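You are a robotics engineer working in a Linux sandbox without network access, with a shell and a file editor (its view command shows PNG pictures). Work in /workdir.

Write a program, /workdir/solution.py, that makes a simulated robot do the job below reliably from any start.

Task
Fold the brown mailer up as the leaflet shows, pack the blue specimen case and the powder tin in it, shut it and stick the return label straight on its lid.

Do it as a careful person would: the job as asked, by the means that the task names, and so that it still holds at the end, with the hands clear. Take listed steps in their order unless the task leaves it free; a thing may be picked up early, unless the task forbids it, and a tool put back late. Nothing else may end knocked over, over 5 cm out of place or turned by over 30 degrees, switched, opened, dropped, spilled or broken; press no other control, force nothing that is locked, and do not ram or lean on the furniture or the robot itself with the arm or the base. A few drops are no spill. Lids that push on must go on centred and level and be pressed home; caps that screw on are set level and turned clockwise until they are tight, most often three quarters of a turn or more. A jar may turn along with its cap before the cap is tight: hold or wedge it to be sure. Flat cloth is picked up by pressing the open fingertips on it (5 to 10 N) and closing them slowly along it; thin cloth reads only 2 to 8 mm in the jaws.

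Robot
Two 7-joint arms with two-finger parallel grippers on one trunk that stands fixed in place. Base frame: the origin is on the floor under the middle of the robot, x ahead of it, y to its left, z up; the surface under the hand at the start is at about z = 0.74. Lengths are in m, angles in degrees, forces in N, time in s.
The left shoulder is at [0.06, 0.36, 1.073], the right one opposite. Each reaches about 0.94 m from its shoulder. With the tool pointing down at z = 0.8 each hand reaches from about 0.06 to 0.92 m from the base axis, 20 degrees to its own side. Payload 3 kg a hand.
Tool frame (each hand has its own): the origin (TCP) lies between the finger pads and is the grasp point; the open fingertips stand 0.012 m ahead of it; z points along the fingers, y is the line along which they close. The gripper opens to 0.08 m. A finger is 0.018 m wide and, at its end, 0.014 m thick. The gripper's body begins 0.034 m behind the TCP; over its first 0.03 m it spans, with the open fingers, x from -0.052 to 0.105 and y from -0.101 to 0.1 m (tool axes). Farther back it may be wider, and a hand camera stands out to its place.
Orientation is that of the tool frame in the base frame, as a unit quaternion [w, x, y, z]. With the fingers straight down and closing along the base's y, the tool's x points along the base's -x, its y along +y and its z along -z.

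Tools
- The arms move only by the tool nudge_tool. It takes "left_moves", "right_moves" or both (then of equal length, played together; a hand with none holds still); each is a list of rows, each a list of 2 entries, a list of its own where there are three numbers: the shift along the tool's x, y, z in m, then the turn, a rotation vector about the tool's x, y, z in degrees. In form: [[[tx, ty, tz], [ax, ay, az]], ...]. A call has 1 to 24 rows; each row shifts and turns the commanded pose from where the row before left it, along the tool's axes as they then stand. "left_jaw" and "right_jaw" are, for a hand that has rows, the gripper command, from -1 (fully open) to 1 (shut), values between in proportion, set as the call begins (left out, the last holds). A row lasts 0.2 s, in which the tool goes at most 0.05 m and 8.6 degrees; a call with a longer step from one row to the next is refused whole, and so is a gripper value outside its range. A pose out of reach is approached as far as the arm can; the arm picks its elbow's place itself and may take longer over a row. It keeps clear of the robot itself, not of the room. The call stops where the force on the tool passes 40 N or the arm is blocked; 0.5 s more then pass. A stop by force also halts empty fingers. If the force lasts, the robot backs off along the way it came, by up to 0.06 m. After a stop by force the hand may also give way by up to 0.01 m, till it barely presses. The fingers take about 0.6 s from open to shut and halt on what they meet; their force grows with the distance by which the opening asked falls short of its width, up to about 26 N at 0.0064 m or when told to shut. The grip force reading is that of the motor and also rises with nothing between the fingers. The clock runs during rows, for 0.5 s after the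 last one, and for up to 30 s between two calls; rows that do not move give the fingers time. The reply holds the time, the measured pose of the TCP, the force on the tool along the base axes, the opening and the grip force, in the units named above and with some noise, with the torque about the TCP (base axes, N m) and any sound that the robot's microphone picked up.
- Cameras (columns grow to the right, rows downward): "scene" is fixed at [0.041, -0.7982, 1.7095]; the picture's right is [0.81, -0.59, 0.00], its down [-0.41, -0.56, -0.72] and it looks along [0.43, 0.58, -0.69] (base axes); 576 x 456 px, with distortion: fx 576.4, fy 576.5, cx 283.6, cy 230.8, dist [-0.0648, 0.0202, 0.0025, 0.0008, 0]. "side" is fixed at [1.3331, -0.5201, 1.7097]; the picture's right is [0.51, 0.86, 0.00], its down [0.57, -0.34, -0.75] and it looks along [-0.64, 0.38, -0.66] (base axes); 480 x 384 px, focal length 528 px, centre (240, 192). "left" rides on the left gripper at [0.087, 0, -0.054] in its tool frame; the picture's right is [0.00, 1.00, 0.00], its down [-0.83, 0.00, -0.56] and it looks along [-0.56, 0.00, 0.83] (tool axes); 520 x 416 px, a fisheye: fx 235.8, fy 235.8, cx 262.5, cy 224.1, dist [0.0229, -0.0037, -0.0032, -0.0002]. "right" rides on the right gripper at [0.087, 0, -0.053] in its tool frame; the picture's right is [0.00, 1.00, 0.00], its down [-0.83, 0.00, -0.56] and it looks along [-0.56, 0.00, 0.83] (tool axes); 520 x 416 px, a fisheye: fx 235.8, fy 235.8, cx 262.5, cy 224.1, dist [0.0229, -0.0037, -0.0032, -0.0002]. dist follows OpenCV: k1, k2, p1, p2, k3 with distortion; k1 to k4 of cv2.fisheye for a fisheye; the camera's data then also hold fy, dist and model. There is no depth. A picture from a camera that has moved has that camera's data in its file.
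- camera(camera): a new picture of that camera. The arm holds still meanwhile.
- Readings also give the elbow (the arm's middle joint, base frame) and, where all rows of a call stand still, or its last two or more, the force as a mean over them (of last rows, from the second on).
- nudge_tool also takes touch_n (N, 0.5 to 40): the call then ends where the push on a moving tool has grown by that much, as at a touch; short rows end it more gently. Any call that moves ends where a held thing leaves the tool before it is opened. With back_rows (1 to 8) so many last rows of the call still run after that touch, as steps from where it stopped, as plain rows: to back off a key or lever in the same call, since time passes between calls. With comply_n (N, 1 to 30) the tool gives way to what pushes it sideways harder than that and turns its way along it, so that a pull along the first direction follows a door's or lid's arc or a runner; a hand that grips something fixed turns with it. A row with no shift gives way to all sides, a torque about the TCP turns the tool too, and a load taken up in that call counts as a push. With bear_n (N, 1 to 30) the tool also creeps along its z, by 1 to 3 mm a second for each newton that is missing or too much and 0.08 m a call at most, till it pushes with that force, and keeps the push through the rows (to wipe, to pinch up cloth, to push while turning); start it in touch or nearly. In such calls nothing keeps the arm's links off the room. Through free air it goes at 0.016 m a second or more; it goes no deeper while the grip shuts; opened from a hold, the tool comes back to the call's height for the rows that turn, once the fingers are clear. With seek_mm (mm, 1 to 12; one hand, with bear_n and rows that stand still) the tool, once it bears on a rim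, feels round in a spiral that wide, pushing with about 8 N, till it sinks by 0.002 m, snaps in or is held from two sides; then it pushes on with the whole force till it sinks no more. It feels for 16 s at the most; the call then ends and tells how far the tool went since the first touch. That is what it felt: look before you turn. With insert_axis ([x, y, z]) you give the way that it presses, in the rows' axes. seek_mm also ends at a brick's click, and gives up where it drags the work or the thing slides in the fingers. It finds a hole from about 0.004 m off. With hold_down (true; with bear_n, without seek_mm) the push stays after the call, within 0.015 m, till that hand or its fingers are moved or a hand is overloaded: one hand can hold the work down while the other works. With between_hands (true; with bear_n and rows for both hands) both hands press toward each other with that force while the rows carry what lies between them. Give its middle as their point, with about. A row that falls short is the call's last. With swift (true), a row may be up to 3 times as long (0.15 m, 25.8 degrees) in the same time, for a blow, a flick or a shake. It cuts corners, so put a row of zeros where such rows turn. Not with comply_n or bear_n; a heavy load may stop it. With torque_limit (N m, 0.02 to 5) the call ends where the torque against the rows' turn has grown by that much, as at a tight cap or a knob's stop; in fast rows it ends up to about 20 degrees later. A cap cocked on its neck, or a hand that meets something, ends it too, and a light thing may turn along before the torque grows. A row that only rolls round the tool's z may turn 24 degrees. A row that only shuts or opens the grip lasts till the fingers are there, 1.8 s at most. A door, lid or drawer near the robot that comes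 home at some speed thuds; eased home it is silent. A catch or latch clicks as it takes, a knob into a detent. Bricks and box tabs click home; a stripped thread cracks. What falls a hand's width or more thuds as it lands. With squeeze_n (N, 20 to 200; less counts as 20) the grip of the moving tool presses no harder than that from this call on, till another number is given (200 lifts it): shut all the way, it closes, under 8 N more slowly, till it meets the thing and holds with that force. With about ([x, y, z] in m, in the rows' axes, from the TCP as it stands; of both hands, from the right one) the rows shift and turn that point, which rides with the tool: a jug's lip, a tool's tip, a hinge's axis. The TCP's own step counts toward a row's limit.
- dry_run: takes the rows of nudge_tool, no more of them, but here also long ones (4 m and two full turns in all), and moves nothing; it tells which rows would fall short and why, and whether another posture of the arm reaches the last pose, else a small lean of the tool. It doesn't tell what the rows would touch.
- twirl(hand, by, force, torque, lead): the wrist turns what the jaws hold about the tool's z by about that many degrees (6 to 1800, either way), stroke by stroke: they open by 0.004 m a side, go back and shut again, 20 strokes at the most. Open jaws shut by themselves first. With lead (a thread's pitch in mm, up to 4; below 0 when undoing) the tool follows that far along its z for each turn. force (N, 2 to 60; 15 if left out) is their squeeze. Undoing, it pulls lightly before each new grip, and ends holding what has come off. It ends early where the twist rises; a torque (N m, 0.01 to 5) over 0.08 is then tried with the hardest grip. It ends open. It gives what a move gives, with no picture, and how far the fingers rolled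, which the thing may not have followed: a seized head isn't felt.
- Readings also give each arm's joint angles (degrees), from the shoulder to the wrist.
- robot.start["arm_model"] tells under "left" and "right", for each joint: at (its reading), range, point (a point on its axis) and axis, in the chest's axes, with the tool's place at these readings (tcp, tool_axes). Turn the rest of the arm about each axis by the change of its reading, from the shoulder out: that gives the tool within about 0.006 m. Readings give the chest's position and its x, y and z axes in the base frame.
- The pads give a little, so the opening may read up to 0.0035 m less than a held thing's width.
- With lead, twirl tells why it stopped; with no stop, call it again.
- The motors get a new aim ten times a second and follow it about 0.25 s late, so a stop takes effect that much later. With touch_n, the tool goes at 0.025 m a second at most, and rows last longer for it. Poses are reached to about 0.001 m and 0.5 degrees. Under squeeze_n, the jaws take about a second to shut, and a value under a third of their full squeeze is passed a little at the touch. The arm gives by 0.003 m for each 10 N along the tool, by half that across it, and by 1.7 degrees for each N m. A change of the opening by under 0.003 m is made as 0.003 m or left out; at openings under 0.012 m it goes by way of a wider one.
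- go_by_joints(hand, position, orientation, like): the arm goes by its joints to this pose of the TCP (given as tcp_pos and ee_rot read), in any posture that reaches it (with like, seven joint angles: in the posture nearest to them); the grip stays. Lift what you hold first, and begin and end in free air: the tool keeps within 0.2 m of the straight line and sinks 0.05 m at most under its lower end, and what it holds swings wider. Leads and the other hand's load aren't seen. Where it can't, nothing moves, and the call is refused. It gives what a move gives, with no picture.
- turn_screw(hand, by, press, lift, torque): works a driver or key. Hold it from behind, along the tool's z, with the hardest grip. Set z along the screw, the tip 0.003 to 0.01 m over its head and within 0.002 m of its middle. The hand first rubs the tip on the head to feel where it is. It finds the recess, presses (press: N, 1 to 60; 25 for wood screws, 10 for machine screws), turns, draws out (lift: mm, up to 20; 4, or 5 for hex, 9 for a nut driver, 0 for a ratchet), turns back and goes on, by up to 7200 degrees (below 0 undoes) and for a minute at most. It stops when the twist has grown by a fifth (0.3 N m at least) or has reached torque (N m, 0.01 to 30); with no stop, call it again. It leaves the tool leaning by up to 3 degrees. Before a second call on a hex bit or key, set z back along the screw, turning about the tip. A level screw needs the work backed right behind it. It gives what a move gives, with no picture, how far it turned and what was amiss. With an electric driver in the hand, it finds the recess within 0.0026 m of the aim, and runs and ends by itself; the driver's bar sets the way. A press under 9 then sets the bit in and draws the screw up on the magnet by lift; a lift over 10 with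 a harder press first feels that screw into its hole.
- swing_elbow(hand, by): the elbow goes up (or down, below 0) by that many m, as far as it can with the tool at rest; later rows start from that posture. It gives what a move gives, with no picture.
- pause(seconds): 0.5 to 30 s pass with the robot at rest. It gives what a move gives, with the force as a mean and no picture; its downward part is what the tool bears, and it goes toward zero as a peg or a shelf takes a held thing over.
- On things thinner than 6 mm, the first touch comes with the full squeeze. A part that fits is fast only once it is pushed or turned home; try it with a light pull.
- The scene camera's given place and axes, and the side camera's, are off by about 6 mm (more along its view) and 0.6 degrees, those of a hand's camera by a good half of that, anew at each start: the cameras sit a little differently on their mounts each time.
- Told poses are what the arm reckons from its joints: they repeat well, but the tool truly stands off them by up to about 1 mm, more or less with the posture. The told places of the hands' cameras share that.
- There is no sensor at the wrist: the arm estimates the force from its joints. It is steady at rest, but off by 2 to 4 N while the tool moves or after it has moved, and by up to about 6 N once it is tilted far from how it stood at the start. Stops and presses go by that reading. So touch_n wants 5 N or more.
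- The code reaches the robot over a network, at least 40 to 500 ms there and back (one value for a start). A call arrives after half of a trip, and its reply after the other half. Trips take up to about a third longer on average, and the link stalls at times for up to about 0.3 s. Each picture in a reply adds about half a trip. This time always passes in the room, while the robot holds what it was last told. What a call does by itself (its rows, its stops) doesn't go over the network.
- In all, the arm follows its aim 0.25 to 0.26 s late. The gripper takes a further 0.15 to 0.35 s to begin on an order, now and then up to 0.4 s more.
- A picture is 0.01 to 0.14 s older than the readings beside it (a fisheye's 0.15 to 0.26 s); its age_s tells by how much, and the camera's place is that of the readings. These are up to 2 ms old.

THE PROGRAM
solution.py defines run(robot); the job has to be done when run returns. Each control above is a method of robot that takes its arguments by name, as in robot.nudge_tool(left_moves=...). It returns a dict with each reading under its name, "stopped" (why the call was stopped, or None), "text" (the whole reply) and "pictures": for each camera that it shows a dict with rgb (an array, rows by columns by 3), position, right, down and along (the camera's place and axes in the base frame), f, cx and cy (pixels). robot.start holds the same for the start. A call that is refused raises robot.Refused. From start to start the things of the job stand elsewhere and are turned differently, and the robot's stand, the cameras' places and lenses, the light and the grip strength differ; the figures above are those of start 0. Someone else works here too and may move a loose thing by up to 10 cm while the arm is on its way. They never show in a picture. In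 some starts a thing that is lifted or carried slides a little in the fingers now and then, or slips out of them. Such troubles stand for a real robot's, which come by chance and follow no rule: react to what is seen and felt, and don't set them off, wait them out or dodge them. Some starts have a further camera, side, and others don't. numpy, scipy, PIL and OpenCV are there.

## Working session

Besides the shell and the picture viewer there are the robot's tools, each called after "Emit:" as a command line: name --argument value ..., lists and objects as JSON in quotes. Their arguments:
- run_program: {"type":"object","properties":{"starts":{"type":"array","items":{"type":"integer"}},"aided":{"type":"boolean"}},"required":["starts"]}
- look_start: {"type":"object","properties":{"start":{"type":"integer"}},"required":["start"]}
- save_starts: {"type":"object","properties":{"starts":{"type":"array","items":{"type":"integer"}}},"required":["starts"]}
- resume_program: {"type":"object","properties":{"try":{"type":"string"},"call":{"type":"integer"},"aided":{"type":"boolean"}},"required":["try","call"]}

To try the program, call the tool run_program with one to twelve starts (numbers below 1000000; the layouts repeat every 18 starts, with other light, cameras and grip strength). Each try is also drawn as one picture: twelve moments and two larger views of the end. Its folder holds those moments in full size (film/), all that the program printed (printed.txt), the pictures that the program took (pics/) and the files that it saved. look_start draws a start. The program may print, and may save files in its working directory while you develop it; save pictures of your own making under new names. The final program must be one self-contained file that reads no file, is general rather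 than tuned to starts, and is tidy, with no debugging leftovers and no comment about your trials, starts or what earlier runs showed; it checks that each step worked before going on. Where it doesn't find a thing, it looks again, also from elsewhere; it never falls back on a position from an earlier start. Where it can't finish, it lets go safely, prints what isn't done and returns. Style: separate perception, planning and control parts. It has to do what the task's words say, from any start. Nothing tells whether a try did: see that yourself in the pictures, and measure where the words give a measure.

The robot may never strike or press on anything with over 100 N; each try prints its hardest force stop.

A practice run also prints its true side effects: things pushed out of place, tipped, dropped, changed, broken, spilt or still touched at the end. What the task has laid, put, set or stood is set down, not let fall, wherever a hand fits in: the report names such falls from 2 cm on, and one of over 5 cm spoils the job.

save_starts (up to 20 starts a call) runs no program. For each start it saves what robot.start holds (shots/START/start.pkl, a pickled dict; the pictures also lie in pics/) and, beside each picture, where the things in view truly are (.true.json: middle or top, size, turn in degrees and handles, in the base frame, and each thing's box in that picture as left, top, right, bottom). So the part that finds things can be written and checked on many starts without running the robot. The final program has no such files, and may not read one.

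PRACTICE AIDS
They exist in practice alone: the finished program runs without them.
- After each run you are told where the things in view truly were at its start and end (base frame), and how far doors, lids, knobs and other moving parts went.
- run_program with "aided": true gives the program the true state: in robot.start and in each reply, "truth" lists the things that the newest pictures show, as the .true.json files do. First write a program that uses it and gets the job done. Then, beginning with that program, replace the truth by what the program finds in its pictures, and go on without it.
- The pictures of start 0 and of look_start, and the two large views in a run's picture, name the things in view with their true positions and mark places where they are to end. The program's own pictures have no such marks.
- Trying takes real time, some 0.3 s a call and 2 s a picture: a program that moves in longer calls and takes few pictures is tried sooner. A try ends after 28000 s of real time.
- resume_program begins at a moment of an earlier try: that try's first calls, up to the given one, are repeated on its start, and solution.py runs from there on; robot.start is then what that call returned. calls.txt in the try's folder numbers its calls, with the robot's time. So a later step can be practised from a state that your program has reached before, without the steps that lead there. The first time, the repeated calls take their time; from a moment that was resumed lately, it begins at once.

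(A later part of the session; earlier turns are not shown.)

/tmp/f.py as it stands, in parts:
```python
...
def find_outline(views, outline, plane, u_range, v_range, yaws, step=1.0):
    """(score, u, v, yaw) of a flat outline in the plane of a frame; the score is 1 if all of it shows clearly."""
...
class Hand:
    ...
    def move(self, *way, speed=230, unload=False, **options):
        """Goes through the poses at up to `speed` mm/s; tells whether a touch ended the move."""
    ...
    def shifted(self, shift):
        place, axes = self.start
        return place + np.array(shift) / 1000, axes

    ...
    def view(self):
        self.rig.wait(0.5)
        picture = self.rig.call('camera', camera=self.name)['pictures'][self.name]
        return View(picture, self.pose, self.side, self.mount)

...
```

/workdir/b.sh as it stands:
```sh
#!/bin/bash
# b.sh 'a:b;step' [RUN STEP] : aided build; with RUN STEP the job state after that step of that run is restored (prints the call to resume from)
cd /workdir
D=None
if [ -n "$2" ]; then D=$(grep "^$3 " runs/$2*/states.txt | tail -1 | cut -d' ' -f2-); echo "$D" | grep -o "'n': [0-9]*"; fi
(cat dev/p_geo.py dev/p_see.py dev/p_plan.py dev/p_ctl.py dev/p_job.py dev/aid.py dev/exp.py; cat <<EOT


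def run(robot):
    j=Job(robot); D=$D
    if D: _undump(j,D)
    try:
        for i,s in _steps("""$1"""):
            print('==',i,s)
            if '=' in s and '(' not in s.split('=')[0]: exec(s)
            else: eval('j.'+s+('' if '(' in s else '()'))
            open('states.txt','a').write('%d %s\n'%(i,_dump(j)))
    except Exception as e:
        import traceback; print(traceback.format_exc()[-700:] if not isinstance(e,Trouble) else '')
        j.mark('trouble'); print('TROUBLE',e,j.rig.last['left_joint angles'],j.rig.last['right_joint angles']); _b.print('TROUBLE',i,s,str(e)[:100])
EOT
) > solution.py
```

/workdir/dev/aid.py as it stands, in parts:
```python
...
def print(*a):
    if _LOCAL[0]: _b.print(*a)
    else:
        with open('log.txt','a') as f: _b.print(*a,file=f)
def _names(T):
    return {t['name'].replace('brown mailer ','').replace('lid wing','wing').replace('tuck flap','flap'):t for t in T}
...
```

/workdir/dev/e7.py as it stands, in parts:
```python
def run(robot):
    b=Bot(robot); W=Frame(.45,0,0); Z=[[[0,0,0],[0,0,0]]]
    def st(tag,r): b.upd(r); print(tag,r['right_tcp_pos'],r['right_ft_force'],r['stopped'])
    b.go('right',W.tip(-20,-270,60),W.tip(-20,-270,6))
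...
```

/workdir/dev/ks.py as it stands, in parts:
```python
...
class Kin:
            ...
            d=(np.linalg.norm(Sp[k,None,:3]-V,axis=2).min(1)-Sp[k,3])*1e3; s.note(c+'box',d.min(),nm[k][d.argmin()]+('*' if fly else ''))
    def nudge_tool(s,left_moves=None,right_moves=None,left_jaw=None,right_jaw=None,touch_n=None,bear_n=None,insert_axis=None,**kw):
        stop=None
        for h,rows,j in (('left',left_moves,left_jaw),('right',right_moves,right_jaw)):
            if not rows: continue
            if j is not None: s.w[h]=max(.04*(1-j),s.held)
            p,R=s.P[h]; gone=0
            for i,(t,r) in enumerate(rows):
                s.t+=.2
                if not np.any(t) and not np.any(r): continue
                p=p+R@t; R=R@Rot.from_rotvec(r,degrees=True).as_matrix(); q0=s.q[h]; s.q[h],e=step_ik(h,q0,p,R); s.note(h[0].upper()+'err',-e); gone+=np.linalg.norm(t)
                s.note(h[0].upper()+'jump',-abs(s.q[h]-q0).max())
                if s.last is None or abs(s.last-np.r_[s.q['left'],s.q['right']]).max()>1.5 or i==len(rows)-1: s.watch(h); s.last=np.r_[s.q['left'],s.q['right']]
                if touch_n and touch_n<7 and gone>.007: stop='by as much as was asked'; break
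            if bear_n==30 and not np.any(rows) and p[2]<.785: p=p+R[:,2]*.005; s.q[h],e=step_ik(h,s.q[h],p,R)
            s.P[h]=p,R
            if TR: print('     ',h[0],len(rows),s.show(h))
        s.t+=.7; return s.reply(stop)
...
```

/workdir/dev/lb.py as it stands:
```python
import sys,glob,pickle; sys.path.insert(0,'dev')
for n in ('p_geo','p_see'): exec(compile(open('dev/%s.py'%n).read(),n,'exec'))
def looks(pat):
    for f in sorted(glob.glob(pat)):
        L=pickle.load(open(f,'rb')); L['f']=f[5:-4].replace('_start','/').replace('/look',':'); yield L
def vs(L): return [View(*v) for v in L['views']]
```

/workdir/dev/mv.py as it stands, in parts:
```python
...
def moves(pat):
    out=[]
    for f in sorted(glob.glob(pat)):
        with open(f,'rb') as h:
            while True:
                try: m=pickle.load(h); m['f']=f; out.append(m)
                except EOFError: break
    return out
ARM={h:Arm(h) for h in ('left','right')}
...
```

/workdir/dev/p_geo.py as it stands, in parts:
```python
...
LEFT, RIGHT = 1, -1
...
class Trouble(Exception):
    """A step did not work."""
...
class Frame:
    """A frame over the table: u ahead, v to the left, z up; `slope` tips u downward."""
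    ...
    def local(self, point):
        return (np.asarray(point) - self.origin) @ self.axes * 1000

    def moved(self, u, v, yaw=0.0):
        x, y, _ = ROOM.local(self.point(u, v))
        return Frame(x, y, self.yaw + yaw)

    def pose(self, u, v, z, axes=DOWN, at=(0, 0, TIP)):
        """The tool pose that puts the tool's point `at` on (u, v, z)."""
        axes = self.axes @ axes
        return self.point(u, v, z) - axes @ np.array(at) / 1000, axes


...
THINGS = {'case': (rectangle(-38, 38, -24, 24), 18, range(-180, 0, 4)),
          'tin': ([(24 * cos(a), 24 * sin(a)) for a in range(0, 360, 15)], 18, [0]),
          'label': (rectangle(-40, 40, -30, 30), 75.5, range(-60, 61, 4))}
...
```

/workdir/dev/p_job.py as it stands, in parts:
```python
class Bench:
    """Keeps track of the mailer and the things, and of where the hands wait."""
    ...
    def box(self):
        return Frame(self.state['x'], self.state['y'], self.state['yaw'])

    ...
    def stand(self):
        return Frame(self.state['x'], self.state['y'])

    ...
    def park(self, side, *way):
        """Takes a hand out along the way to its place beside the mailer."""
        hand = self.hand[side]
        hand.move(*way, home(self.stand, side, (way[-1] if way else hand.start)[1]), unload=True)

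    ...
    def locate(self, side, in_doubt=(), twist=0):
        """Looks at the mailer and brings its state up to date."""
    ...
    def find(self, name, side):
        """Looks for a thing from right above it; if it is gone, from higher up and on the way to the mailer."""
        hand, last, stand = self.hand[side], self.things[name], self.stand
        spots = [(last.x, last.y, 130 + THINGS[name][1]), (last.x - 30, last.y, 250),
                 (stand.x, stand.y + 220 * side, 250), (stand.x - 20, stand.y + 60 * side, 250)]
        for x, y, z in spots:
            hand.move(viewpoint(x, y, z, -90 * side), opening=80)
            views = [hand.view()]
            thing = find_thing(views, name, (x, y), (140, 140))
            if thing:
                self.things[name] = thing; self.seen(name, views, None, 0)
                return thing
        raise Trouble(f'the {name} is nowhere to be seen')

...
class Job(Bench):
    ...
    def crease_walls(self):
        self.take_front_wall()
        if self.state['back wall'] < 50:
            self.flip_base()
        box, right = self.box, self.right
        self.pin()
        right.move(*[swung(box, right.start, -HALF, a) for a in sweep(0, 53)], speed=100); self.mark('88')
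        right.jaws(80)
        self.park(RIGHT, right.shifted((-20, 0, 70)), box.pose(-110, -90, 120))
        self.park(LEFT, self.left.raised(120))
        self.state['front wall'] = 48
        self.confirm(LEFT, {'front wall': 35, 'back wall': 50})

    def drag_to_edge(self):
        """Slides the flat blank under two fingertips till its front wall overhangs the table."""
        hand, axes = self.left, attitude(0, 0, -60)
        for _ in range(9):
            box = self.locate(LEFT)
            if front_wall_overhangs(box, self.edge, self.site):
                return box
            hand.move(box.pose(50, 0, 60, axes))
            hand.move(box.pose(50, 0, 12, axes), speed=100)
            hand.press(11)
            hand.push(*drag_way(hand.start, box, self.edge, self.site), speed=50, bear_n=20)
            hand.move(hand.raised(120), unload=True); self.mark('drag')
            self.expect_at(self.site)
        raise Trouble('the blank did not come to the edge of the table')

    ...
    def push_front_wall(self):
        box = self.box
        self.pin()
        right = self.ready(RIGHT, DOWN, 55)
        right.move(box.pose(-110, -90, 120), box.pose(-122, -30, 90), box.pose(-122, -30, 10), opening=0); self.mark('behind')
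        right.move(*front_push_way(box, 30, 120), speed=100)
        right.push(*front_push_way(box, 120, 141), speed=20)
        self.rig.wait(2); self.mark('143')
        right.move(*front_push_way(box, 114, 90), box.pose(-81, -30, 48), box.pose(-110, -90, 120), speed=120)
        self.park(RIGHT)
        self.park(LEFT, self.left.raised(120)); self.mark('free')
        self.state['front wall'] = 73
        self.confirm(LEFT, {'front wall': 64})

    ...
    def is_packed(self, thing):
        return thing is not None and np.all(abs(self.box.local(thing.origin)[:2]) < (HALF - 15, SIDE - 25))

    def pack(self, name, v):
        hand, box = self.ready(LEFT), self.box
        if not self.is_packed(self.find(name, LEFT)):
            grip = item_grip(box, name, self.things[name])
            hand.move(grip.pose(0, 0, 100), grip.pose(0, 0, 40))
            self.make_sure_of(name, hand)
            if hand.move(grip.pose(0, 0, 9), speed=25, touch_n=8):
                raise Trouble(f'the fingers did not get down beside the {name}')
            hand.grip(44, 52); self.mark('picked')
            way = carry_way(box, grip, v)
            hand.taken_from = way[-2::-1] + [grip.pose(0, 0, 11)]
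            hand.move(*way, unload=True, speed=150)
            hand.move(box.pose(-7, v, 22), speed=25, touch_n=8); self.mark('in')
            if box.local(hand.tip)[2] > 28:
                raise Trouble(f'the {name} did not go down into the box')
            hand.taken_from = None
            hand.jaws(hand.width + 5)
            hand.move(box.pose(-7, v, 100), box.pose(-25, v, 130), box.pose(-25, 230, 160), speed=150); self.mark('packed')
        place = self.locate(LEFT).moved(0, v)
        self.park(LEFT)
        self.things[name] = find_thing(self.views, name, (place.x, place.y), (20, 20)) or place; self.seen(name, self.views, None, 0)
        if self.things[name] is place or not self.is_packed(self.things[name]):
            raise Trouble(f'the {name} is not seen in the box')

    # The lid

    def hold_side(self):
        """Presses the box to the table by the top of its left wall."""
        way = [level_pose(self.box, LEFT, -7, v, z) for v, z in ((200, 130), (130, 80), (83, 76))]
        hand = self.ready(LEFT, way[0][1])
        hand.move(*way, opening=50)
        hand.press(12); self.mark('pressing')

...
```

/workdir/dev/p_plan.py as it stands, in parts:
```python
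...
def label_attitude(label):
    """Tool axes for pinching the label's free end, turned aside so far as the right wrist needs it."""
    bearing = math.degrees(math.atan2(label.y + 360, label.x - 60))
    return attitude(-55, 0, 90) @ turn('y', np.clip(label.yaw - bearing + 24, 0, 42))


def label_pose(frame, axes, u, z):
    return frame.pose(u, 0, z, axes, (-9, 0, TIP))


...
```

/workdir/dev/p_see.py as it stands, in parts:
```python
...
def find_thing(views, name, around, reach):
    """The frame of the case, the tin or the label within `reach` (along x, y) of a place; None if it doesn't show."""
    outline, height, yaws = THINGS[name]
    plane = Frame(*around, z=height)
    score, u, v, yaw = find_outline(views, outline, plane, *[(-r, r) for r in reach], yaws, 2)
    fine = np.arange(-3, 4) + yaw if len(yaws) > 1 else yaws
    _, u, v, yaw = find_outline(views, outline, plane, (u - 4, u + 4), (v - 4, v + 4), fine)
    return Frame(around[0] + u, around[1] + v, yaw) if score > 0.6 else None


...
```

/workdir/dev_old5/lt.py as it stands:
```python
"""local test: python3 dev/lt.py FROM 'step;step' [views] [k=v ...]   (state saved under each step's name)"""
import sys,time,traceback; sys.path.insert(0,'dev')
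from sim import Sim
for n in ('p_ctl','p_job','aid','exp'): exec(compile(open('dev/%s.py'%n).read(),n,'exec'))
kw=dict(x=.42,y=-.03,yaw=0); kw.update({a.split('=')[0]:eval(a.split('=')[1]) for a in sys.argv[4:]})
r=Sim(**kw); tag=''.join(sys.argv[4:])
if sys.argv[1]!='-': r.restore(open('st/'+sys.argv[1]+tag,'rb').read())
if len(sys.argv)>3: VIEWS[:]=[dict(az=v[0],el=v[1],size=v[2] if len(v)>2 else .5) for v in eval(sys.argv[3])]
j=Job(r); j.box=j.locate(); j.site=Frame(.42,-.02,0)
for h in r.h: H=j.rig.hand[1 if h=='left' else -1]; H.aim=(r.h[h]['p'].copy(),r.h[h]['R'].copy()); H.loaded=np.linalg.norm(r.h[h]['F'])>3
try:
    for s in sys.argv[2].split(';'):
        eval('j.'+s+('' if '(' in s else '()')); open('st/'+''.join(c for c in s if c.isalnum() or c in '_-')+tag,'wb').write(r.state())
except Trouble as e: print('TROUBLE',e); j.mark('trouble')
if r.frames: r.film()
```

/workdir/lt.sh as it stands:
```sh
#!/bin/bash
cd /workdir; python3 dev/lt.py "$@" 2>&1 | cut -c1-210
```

```bash
cd /workdir; for tw in 0 15 30; do sed -i "s/right = self.ready(RIGHT, DOWN, [0-9]*)/right = self.ready(RIGHT, DOWN, $tw)/" dev/p_job.py; echo tw $tw; TR='[2]' python3 dev/ks.py '[7,0]' '0:3' | grep " r \|do(2)" | cut -c1-120; done; cat dev/mv.py; grep "^behind" runs/049_start{2,5}/log.txt | cut -c1-60
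```

```text
tw 0
   fly r [  8   5   0 136   0  40   8] @[  90 -245  192] sw0 gap277
      r 10 [ 31  21   8 152 -23   8  62] @[-122  -30   22] sw3 gap78
      r 17 [ 20  20  15 142 -16  19  49] @[-38 -30  58] sw5 gap53
      r 9 [ 20  23  14 139 -17  19  49] @[-24 -30  47] sw5 gap45
      r 12 [ 15  -6  24 161   5  24  33] @[-110  -90  132] sw-2 gap141
      r 6 [  0   5   8 136  -1  40   9] @[  90 -245  192] sw1 gap277
   fly r [ 11   2   0 139   0  39  11] @[  90 -245  192] sw0 gap277
      r 10 [ 35  21   9 151 -24   8  67] @[-122  -30   22] sw4 gap78
      r 17 [ 23  20  16 142 -17  19  54] @[-38 -30  58] sw5 gap53
      r 9 [ 23  23  14 140 -18  18  53] @[-24 -30  47] sw6 gap45
      r 12 [ 18  -6  26 161   6  24  37] @[-110  -90  132] sw-3 gap141
      r 6 [  2   2   9 139  -1  39  11] @[  90 -245  192] sw0 gap277
tw 15
   fly r [ -7   5  15 136  -2  40   9] @[  90 -245  192] sw1 gap277
      r 10 [ 20  23  17 150 -38  10  73] @[-122  -30   22] sw7 gap78
      r 17 [  7  22  26 141 -28  21  58] @[-38 -30  58] sw10 gap53
      r 9 [  8  25  24 139 -29  21  58] @[-24 -30  47] sw10 gap45
      r 12 [ -4  -7  44 161  11  25  29] @[-110  -90  132] sw-5 gap141
      r 6 [-20   5  28 136  -4  40  11] @[  90 -245  192] sw3 gap277
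   fly r [ -4   2  15 139  -1  39  12] @[  90 -245  192] sw1 gap277
      r 10 [ 23  23  18 150 -39  11  78] @[-122  -30   22] sw7 gap78
      r 17 [ 10  22  27 142 -29  21  62] @[-38 -30  58] sw10 gap53
      r 9 [ 11  25  25 139 -30  21  62] @[-24 -30  47] sw10 gap45
      r 12 [ -1  -8  46 161  13  25  33] @[-110  -90  132] sw-5 gap141
      r 6 [-18   2  29 139  -2  39  12] @[  90 -245  192] sw1 gap277
tw 30
   fly r [-22   5  30 136  -4  40  11] @[  90 -245  192] sw3 gap277
      r 10 [  8  25  26 148 -51  14  82] @[-122  -30   22] sw11 gap78
      r 17 [ -4  25  35 140 -38  24  65] @[-38 -30  58] sw14 gap53
      r 9 [ -2  28  33 137 -40  24  65] @[-24 -30  47] sw15 gap45
      r 12 [-24 -11  66 160  23  26  21] @[-110  -90  132] sw-10 gap141
      r 6 [-45   8  53 135 -10  40  15] @[  90 -245  192] sw6 gap277
   fly r [-19   2  30 139  -2  39  12] @[  90 -245  192] sw1 gap277
      r 10 [ 12  25  27 148 -51  14  87] @[-122  -30   22] sw12 gap78
      r 17 [ -1  25  36 141 -39  23  69] @[-38 -30  58] sw15 gap53
      r 9 [  0  28  34 138 -41  24  69] @[-24 -30  47] sw15 gap45
      r 12 [-20 -12  67 160  25  27  24] @[-110  -90  132] sw-11 gap141
      r 6 [-43   3  54 139  -4  39  14] @[  90 -245  192] sw3 gap277
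   2 do(2): Rjump=-22
import sys,glob,re; sys.path.insert(0,'/workdir/dev')
from kin import *
def moves(pat):
    out=[]
    for f in sorted(glob.glob(pat)):
        with open(f,'rb') as h:
            while True:
                try: m=pickle.load(h); m['f']=f; out.append(m)
                except EOFError: break
    return out
ARM={h:Arm(h) for h in ('left','right')}
def swivel(h,q):
    P=ARM[h].fk(q)[2]; s,e,w=P[1],P[3],P[5]; n=(w-s)/np.linalg.norm(w-s); up=np.array([0,0,1.])-n[2]*n; up/=np.linalg.norm(up); out=np.cross(up,n)*(1 if h=='left' else -1)
    return np.degrees(np.arctan2((e-s)@out,(e-s)@up))
runs/049_start2/log.txt:behind   t153 c85 448 59 -0.3 tilt 0
runs/049_start5/log.txt:behind   t144 c85 447 -53 0.3 tilt 0
```

```bash
cd /workdir; python3 - <<'E'
import sys; sys.path.insert(0,'dev')
from mv import *
for s in (2,5):
    for m in moves('runs/049_start%d/moves.pkl'%s):
        if 82<=m['n']<=91 and 'right_moves' in m['k']: print(s,m['n'],np.round(m['r']['right_joint angles']).astype(int),np.round(np.array(m['r']['right_tcp_pos'])*1e3))
print(ARM['right'].rg.tolist())
p='dev/p_job.py'; s=open(p).read()
s=s.replace("right.move(box.pose(-110, -90, 120), box.pose(-122, -30, 90), box.pose(-122, -30, 10), opening=0)","right.move(box.pose(-60, -90, 110), box.pose(-122, -30, 70), box.pose(-122, -30, 10), opening=0)")
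s=s.replace("box.pose(-81, -30, 48), box.pose(-110, -90, 120), speed=120)","box.pose(-85, -30, 48), box.pose(-85, -50, 100), speed=120)")
s=s.replace("self.park(RIGHT, right.shifted((-20, 0, 70)), box.pose(-110, -90, 120))","self.park(RIGHT, right.shifted((-20, 0, 70)))")
open(p,'w').write(s)
E
TR='[2]' python3 dev/ks.py '[7]' '0:3' | grep " r \|do(" | cut -c1-120; python3 dev/ks.py 'range(18)' ':' | grep -v "sink=-[345][0-9]$\|Lbox=1[0-9](l6)$" | cut -c1-150
```

```text
2 82 [ 11  29  31 135 -45  23  -8] [393.   6. 785.]
2 83 [ 11  29  31 135 -45  23  -9] [393.   6. 784.]
2 84 [ 33  27  18 140 -32  16  81] [322.  28. 762.]
2 85 [ 33  27  18 140 -32  16  81] [323.  27. 762.]
2 86 [ 21  27  24 132 -26  26  68] [405.  26. 797.]
2 87 [ 21  30  23 129 -27  25  66] [421.  26. 786.]
2 89 [ 14   4  36 151  -5  27  55] [334. -28. 870.]
2 90 [ -2   5  22 135  -3  40  24] [ 537. -184.  933.]
5 82 [  8  20  22 150 -40  13 -22] [ 392. -106.  784.]
5 83 [  8  20  22 150 -40  13 -22] [ 392. -106.  784.]
5 84 [ 23  20  14 154 -41   8  77] [320. -86. 763.]
5 85 [ 23  20  14 154 -41   8  78] [321. -87. 762.]
5 86 [  8  19  25 147 -28  18  59] [404. -86. 797.]
5 87 [  9  22  23 144 -29  18  59] [420. -87. 787.]
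5 89 [  3 -11  40 165  17  25  27] [ 335. -142.  871.]
5 90 [-15   1  22 141   0  39   8] [ 534. -296.  933.]
[[-164.0, 164.0], [-99.0, 99.0], [-164.0, 164.0], [6.0, 174.0], [-164.0, 164.0], [-33.0, 179.0], [-209.0, 119.0]]
   fly r [-22   5  30 136  -4  40  11] @[  90 -245  192] sw3 gap277
      r 10 [ 15  23  21 149 -44  12  78] @[-122  -30   22] sw9 gap78
      r 17 [  2  23  30 141 -33  22  61] @[-38 -30  58] sw12 gap53
      r 9 [  3  26  28 138 -34  22  61] @[-24 -30  47] sw12 gap45
      r 10 [-10   7  46 153 -13  23  48] @[-85 -50 112] sw5 gap94
      r 6 [-29   6  37 136  -5  40  12] @[  90 -245  192] sw4 gap277
   1 do(1): Rjump=-35
L0 site 448 -22 t=768
   1 do(1): Rjump=-33
   10 do(10): Lsink=-44 Rjump=-23
L1 site 470 -54 t=770
   1 do(1): Rjump=-36
   10 do(10): Lsink=-44 Rjump=-25
L2 site 448 60 t=771
   1 do(1): Ljump=-26 Rjump=-25
   2 do(2): Ljump=-26
L3 site 448 2 t=769
   1 do(1): Rjump=-30
L4 site 470 -35 t=768
   1 do(1): Rjump=-34
   10 do(10): Lsink=-44 Rjump=-23
L5 site 448 -51 t=766
   1 do(1): Rjump=-36
   10 do(10): Lsink=-44 Rjump=-25
L6 site 470 117 t=769
   1 do(1): Ljump=-22 gap=27(bulge-l7)
   2 do(2): Ljump=-22
L7 site 470 -44 t=769
   1 do(1): Rjump=-35
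   10 do(10): Lsink=-44 Rjump=-24
L8 site 448 15 t=768
   1 do(1): Rjump=-29
L9 site 470 115 t=768
   1 do(1): gap=27(bulge-l7)
L10 site 448 -18 t=769
   1 do(1): Rjump=-32
   10 do(10): Lsink=-44 Rjump=-22
L11 site 520 85 t=769
   1 do(1): gap=25(bulge-l7)
L12 site 448 -40 t=770
   1 do(1): Rjump=-35
   10 do(10): Lsink=-44 Rjump=-24
L13 site 448 2 t=767
   1 do(1): Rjump=-30
L14 site 448 -45 t=766
   1 do(1): Rjump=-36
   10 do(10): Lsink=-44 Rjump=-25
L15 site 448 105 t=769
   1 do(1): Ljump=-32
   2 do(2): Ljump=-32
   3 do(3): Llim=7(j4=167)
   4 do(4): Llim=8(j4=166)
   5 do(5): Llim=8(j4=166)
L16 site 448 49 t=771
   1 do(1): Ljump=-24 Rjump=-26
   2 do(2): Ljump=-24
L17 site 448 -15 t=767
   1 do(1): Rjump=-32
```

```bash
cd /workdir; (timeout 560 ./lt.sh 11 - '0:11' > /tmp/l11.txt 2>&1 &) ; python3 - <<'E'
import sys; sys.path.insert(0,'dev')
from lb import *
for s in (2,5,9):
    for L in looks('runs/049_start%d/look*.pkl'%s):
        if L['tag']=='locate' and L['state'].get('left outer wall',0)>80 and not L['state'].get('flap'):
            st=L['state']; box=Frame(st['x'],st['y'],st['yaw']); V=vs(L)
            for name,v,k in (('case',29,'blue specimen case'),('tin',-29,'powder tin')):
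                p=box.moved(0,v); outline,h,yaws=THINGS[name]
                r=[np.round(find_outline(V,outline,Frame(p.x,p.y,z=h+dz),(-20,20),(-20,20),yaws,2),2) for dz in (0,3)]
                T=L['things'].get(k); print(L['f'],name,*r,T and np.round(np.array(T['centre'][:2])*1e3-(p.x,p.y)))
E
```

```text
049/2:12 case [  0.55  -8.94 -12.94 -92.  ] [  0.55  -8.94 -12.94 -92.  ] [ 82. 270.]
049/2:12 tin [ 0.43 -6.   26.    0.  ] [ 0.47 -8.   26.    0.  ] [210. 365.]
049/2:14 case [   0.9     3.06   -4.94 -180.  ] [   0.9     3.06   -2.94 -180.  ] [ 2. -4.]
049/2:14 tin [  0.51 -12.    12.     0.  ] [  0.52 -12.    14.     0.  ] [210. 360.]
049/2:16 case [   0.89    3.06   -2.94 -180.  ] [   0.88    3.06   -0.94 -180.  ] [ 2. -4.]
049/2:16 tin [ 0.97 -6.    0.    0.  ] [ 0.97 -6.    2.    0.  ] [-5.  1.]
049/5:12 case [  0.6  -16.94 -14.94 -88.  ] [  0.61 -16.94 -12.94 -88.  ] [ 55. 266.]
049/5:12 tin [  0.5 -18.   14.    0. ] [  0.5 -18.   16.    0. ] [177. 390.]
049/5:14 case [   0.9     5.06   -6.94 -180.  ] [   0.9     5.06   -4.94 -180.  ] [ 5. -3.]
049/5:14 tin [  0.68 -12.     4.     0.  ] [  0.68 -12.     6.     0.  ] [178. 386.]
049/5:16 case [   0.9     5.06   -4.94 -180.  ] [   0.89    5.06   -0.94 -180.  ] [ 6. -3.]
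049/5:16 tin [ 0.97 -8.   -2.    0.  ] [ 0.97 -6.    2.    0.  ] [-7.  1.]
049/9:12 case [  0.48 -38.94 -14.94 -92.  ] [  0.49 -38.94 -12.94 -92.  ] [ 75. 248.]
049/9:12 tin [  0.5 -10.   14.    0. ] [  0.51 -10.    16.     0.  ] [234. 312.]
049/9:14 case [   0.91    3.06   -4.94 -180.  ] [   0.91    3.06   -2.94 -180.  ] [ 4. -3.]
049/9:14 tin [  0.58 -10.    10.     0.  ] [ 0.57 -8.   12.    0.  ] [234. 307.]
049/9:16 case [   0.9     3.06   -2.94 -180.  ] [   0.89    3.06   -0.94 -180.  ] [ 3. -3.]
049/9:16 tin [ 0.98 -8.    0.    0.  ] [ 0.97 -8.    4.    0.  ] [-8.  2.]
```

```bash
cd /workdir; time python3 - <<'E'
import sys; sys.path.insert(0,'dev')
from lb import *
K={'case':'blue specimen case','tin':'powder tin','label':'return label'}
for L in list(looks('runs/04[79]_start*/look01.pkl')):
    V=vs(L); g=L['guess']; m=Frame(**g).moved(50,0,-g['yaw']); o=[]
    for name,side in (('case',1),('tin',1),('label',-1)):
        outline,h,yaws=THINGS[name]; W=[v for v in V if v.side==side][::4]
        r=find_outline(W,outline,Frame(m.x,m.y+350*side,z=h),(-240,240),(-200,200),yaws,2); T=L['things'].get(K[name])
        o.append('%s %.2f %s'%(name,r[0],T and np.round(np.array(T['centre'][:2])*1e3-(m.x+r[1],m.y+350*side+r[2]))))
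    print(L['f'],*o)
E
```

```text
047/1:01 case 0.91 [-0. -0.] tin 0.92 [-0.  0.] label 0.92 [-0. -1.]
047/11:01 case 0.90 [0. 1.] tin 0.91 [-1. -0.] label 0.82 [-2.  1.]
047/12:01 case 0.90 [-0. -1.] tin 0.96 [-2. -1.] label 0.94 [-1. -1.]
047/15:01 case 0.86 [3. 1.] tin 0.96 [-1.  1.] label 0.92 [ 0. -0.]
047/2:01 case 0.89 [-2. -2.] tin 0.96 [-1.  2.] label 0.91 [-0.  0.]
047/3:01 case 0.90 [-1.  1.] tin 0.93 [-1.  2.] label 0.92 [ 0. -1.]
047/5:01 case 0.89 [ 0. -2.] tin 0.91 [-2. -1.] label 0.94 [-1.  1.]
047/6:01 case 0.90 [ 0. -0.] tin 0.95 [ 0. -0.] label 0.93 [-2. -1.]
047/8:01 case 0.90 [-1.  0.] tin 0.94 [0. 1.] label 0.92 [ 1. -1.]
047/9:01 case 0.88 [-1. -0.] tin 0.96 [-0.  1.] label 0.92 [-0. -1.]
049/11:01 case 0.90 [0. 1.] tin 0.90 [-1. -0.] label 0.82 [-2.  1.]
049/2:01 case 0.90 [-2. -2.] tin 0.96 [-1.  2.] label 0.91 [-0. -2.]
049/5:01 case 0.89 [ 0. -2.] tin 0.92 [-2.  1.] label 0.93 [-1.  1.]
049/6:01 case 0.89 [ 0. -0.] tin 0.94 [ 0. -0.] label 0.93 [-2. -1.]
049/9:01 case 0.87 [-1. -0.] tin 0.96 [-0.  1.] label 0.92 [-0. -1.]
real	0m31.211s
user	0m29.890s
sys	0m0.647s
```

```bash
cd /workdir; cat /tmp/l11.txt | cut -c1-150 | tail -70
```

```text
(no output)
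```

```bash
cd /workdir; python3 - <<'E'
p='dev/p_job.py'; s=open(p).read()
old=s[s.index("        place = self.locate(LEFT).moved(0, v)"):s.index("    # The lid")]
s=s.replace(old,'''        box = self.locate(LEFT)
        self.park(LEFT)
        if not self.is_packed(find_thing(self.views, name, (box.x, box.y), (30, 60))):
            raise Trouble(f'the {name} is not seen in the box')

''')
s=s.replace("if box.local(hand.tip)[2] > 28:","if box.local(hand.tip)[2] > 40:")
s=s.replace('''        spots = [(last.x, last.y, 130 + THINGS[name][1]), (last.x - 30, last.y, 250),
                 (stand.x, stand.y + 220 * side, 250), (stand.x - 20, stand.y + 60 * side, 250)]
        for x, y, z in spots:
''','''        beside = stand.y + side * max(200, side * (last.y - stand.y))
        for x, y, z in ((last.x, beside, 130 + THINGS[name][1]), (last.x - 30, beside, 250),
                        (stand.x, stand.y + 220 * side, 250), (stand.x - 20, stand.y + 60 * side, 250)):
''')
open(p,'w').write(s)
p='dev/p_see.py'; s=open(p).read()
s=s.replace("return Frame(around[0] + u, around[1] + v, yaw) if score > 0.6 else None","return Frame(around[0] + u, around[1] + v, yaw) if score > 0.74 else None")
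open(p,'w').write(s)
E
cat > dev/exp.py <<'E'

_ms=Bench.make_sure_of
def _ms2(self,name,hand):
    try: _ms(self,name,hand)
    except Trouble as e:
        print('  would raise',e)
        t=[t for k,t in _names(self.rig.last.get('truth',[])).items() if k.endswith(name)]; f=self.things[name]
        if t and np.hypot(f.x-t[0]['centre'][0]*1e3,f.y-t[0]['centre'][1]*1e3)>8: raise
    if name=='label':
        l=self.things[name]; hand.move(label_pose(l,label_attitude(l),-55,100)); self.seen('near label',[hand.view()],None,None)
Bench.make_sure_of=_ms2
E
sleep 240; cat /tmp/l11.txt | cut -c1-150 | tail -80
```

```text
under      t367 [0.52  0.087 0.762] -89.8 tilt 22.6 fw=89 bw=88 lfe=82 lbe=87 low=8 lwt=6 liw=5 rfe=90 rbe=90 row=90 rwt=90 riw=90 gap215
       front wall~R f 53.2, R f~R inner wall 1.7, L f~L inner wall 0.4
68         t370 [0.515 0.087 0.742] -89.6 tilt 1.2 fw=89 bw=88 lfe=87 lbe=87 low=63 lwt=6 liw=5 rfe=90 rbe=90 row=90 rwt=90 riw=90 gap172
       front wall~R f 52.4, L f~L inner wall 0.5, R f~R inner wall 1.6
up         t375 [0.515 0.086 0.743] -89.6 tilt 1.2 fw=89 bw=88 lfe=89 lbe=89 low=88 rfe=90 rbe=90 row=90 rwt=90 riw=90 gap115
       front wall~R f 52.4, R f~R inner wall 1.8, L f~L inner wall 0.7, L body~L inner wall 0.3, L f~L outer wall 0.8
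back       t379 [0.515 0.086 0.743] -89.5 tilt 1.2 fw=89 bw=88 lfe=86 lbe=89 low=48 rfe=90 rbe=90 row=90 rwt=89 riw=90 gap299
       front wall~R f 52.2, L f~L outer wall 0.6, R f~R inner wall 2.3, L body~L inner wall 0.2
over       t386 [0.516 0.086 0.743] -89.6 tilt 1.2 fw=89 bw=88 lfe=90 lbe=90 low=90 lwt=51 liw=11 rfe=90 rbe=90 row=90 rwt=90 riw=90 gap90
       front wall~R f 52.9, R f~R inner wall 2.8, L f~L inner wall 1.2
   * nudge heard: click
pinch      t393 [0.515 0.087 0.744] -89.6 tilt 1.5 lwt=83 liw=97 gap28
       front wall~R f 54.6, L f~L inner wall 23.3, R f~R inner wall 4.8, L f~L outer wall 27.4
palm       t399 [0.514 0.086 0.742] -90.0 tilt 0.1  gap27
       front wall~R f 55.1, L f~L outer wall 21.4, L f~L inner wall 21.6, R f~R inner wall 5.7, L body~L wall top 45.0
rolled     t403 [0.515 0.086 0.742] -89.9 tilt 0.2  gap244
       front wall~R f 53.8, L body~L wall top 44.7, R f~R inner wall 3.6
 SEEN 18 locate q=0.99 err -0.5 -0.2 -0.3 fw=87/89 bw=87/88 l=1/-0 lfe=80/90 lbe=89/90 low=88/90 lwt=90/90 liw=90/90 rfe=81/90 rbe=89/90 row=88/90 rwt
== 8 do(8)
 SEEN 19 case err -0.1 0.3 yaw -63/-63
 SEEN 20 near case [0.1 0.1 0. ]
picked     t419 [0.514 0.085 0.742] -89.3 tilt 0.1  gap300
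       front wall~R f 51.2, R f~R inner wall 4.0, case~L f 52.0
       NEAR {'lfinger~case': 2}
in         t426 [0.514 0.085 0.742] -89.3 tilt 0.1  gap176
       case~L f 52.0
       NEAR {'lfinger~case': 2}
packed     t430 [0.514 0.085 0.742] -89.3 tilt 0.1  gap300
       case~L f 52.0
       NEAR {'lfinger~case': 2}
 SEEN 21 locate q=1.00 err -0.7 0.2 -0.2 fw=87/89 bw=87/88 l=1/-0 lfe=82/90 lbe=89/90 low=88/90 lwt=90/90 liw=90/90 rfe=81/90 rbe=89/90 row=88/90 rwt=
 SEEN 22 case err -0.3 -1.6 yaw -179/1
== 9 do(9)
 SEEN 23 tin err -0.3 -0.9 yaw 0/0
 SEEN 24 near tin [1. 1. 0.]
picked     t446 [0.514 0.085 0.742] -89.3 tilt 0.1  gap300
       L f~tin 52.0
       NEAR {'lfinger~tin': 2}
in         t453 [0.514 0.085 0.742] -89.3 tilt 0.1  gap124
       L f~tin 52.0
       NEAR {'lfinger~tin': 2, 'lfinger~case': 1}
packed     t457 [0.514 0.085 0.742] -89.3 tilt 0.1  gap300
       L f~tin 52.0
       NEAR {'lfinger~case': 1, 'lfinger~tin': 2}
 SEEN 25 locate q=1.00 err -0.8 -0.2 -0.3 fw=88/89 bw=87/88 l=1/-0 lfe=81/90 lbe=89/90 low=87/90 lwt=90/90 liw=90/90 rfe=81/90 rbe=89/90 row=88/90 rwt
 SEEN 26 tin err -0.5 -3.3 yaw 0/0
== 10 do(10)
pressing   t472 [0.515 0.083 0.742] -90.0 tilt 0.1  gap300
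       L body~L lid wing 0.1, L f~L wall top 25.8
140        t481 [0.514 0.083 0.742] -90.2 tilt 0.1 l=-4 rlw=134 gap133
       L f~L wall top 25.6, R f~R lid wing 1.2
pinched    t483 [0.513 0.083 0.742] -91.0 tilt 0.2 rlw=175 gap134
       R f~R lid wing 25.2, L f~L wall top 24.4, lid~R f 27.8
left       t486 [0.512 0.084 0.742] -91.1 tilt 0.1 rlw=175 gap292
       lid~R f 26.5, R f~R lid wing 26.2, L f~L wall top 1.4
flap       t495 [0.512 0.084 0.742] -91.0 tilt 0.1 tf=127 rlw=175 gap46
       lid~R f 26.7, R f~R lid wing 26.6, L f~tuck flap 1.6
140        t507 [0.512 0.084 0.742] -90.6 tilt 0.0 tf=74 llw=138 rlw=175 gap87
       lid~R f 26.5, L f~tuck flap 1.2, R f~R lid wing 26.3, L f~L lid wing 0.8
pinched    t510 [0.511 0.083 0.742] -89.5 tilt 0.1 tf=74 llw=175 rlw=175 gap87
       lid~R f 26.7, L f~L lid wing 25.8, R f~R lid wing 28.5, L f~lid 26.7
left       t513 [0.511 0.084 0.742] -90.0 tilt 0.1 tf=74 llw=99 rlw=175 gap291
       L f~lid 28.7, lid~R f 26.2, L f~L lid wing 23.4, R f~R lid wing 30.3
 SEEN 27 locate q=1.00 err -0.2 -0.3 -0.1 fw=87/89 bw=88/88 l=2/2 f=75/74 lfe=81/90 lbe=89/90 lw=100/99 low=87/90 lwt=90/90 liw=90/90 rfe=81/90 rbe=89
pressing   t526 [0.511 0.084 0.742] -90.2 tilt 0.1 tf=74 llw=99 rlw=175 gap131
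       lid~R f 26.1, R f~R lid wing 26.3, L f~L wall top 24.6
left       t529 [0.51  0.084 0.742] -90.6 tilt 0.1 tf=74 llw=99 rlw=99 gap300
       lid~R f 28.7, R f~R lid wing 24.2, L f~L wall top 24.3
 SEEN 28 locate q=1.00 err -0.6 -0.7 0.6 fw=87/88 bw=88/88 l=0/0 f=73/74 lfe=81/90 lbe=89/90 lw=100/99 low=87/90 lwt=90/91 liw=90/88 rfe=82/90 rbe=89/
68         t544 [0.511 0.084 0.742] -90.2 tilt 0.1 l=70 tf=103 llw=99 rlw=99 gap61
       L f~L wall top 23.7, lid~R f 2.1, R f~tuck flap 1.6
86         t545 [0.511 0.085 0.742] -90.2 tilt 0.1 l=88 tf=90 llw=99 rlw=99 gap59
       lid~R f 1.9, R f~tuck flap 1.5, L f~L wall top 21.8
90         t549 [0.511 0.085 0.742] -90.1 tilt 0.1 l=96 tf=83 llw=99 rlw=99 gap53
       L f~L wall top 22.9, lid~R f 19.4
shut       t551 [0.511 0.085 0.742] -90.1 tilt 0.1 l=96 tf=83 llw=99 rlw=99 gap300
       L f~L wall top 22.4
left       t553 [0.511 0.085 0.742] -90.1 tilt 0.1 l=96 tf=83 llw=99 rlw=99 gap300
       L f~L wall top 2.1
 SEEN 29 locate q=1.00 err -0.3 -0.1 -0.0 fw=86/88 bw=87/88 l=91/96 f=88/83 lfe=81/90 lbe=89/90 lw=100/99 low=88/90 lwt=90/89 liw=90/91 rfe=82/90 rbe=
```

```bash
cd /workdir; grep -c Trouble /tmp/l11.txt; ./b.sh ':'; python3 -m py_compile solution.py
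```

```text
0
```

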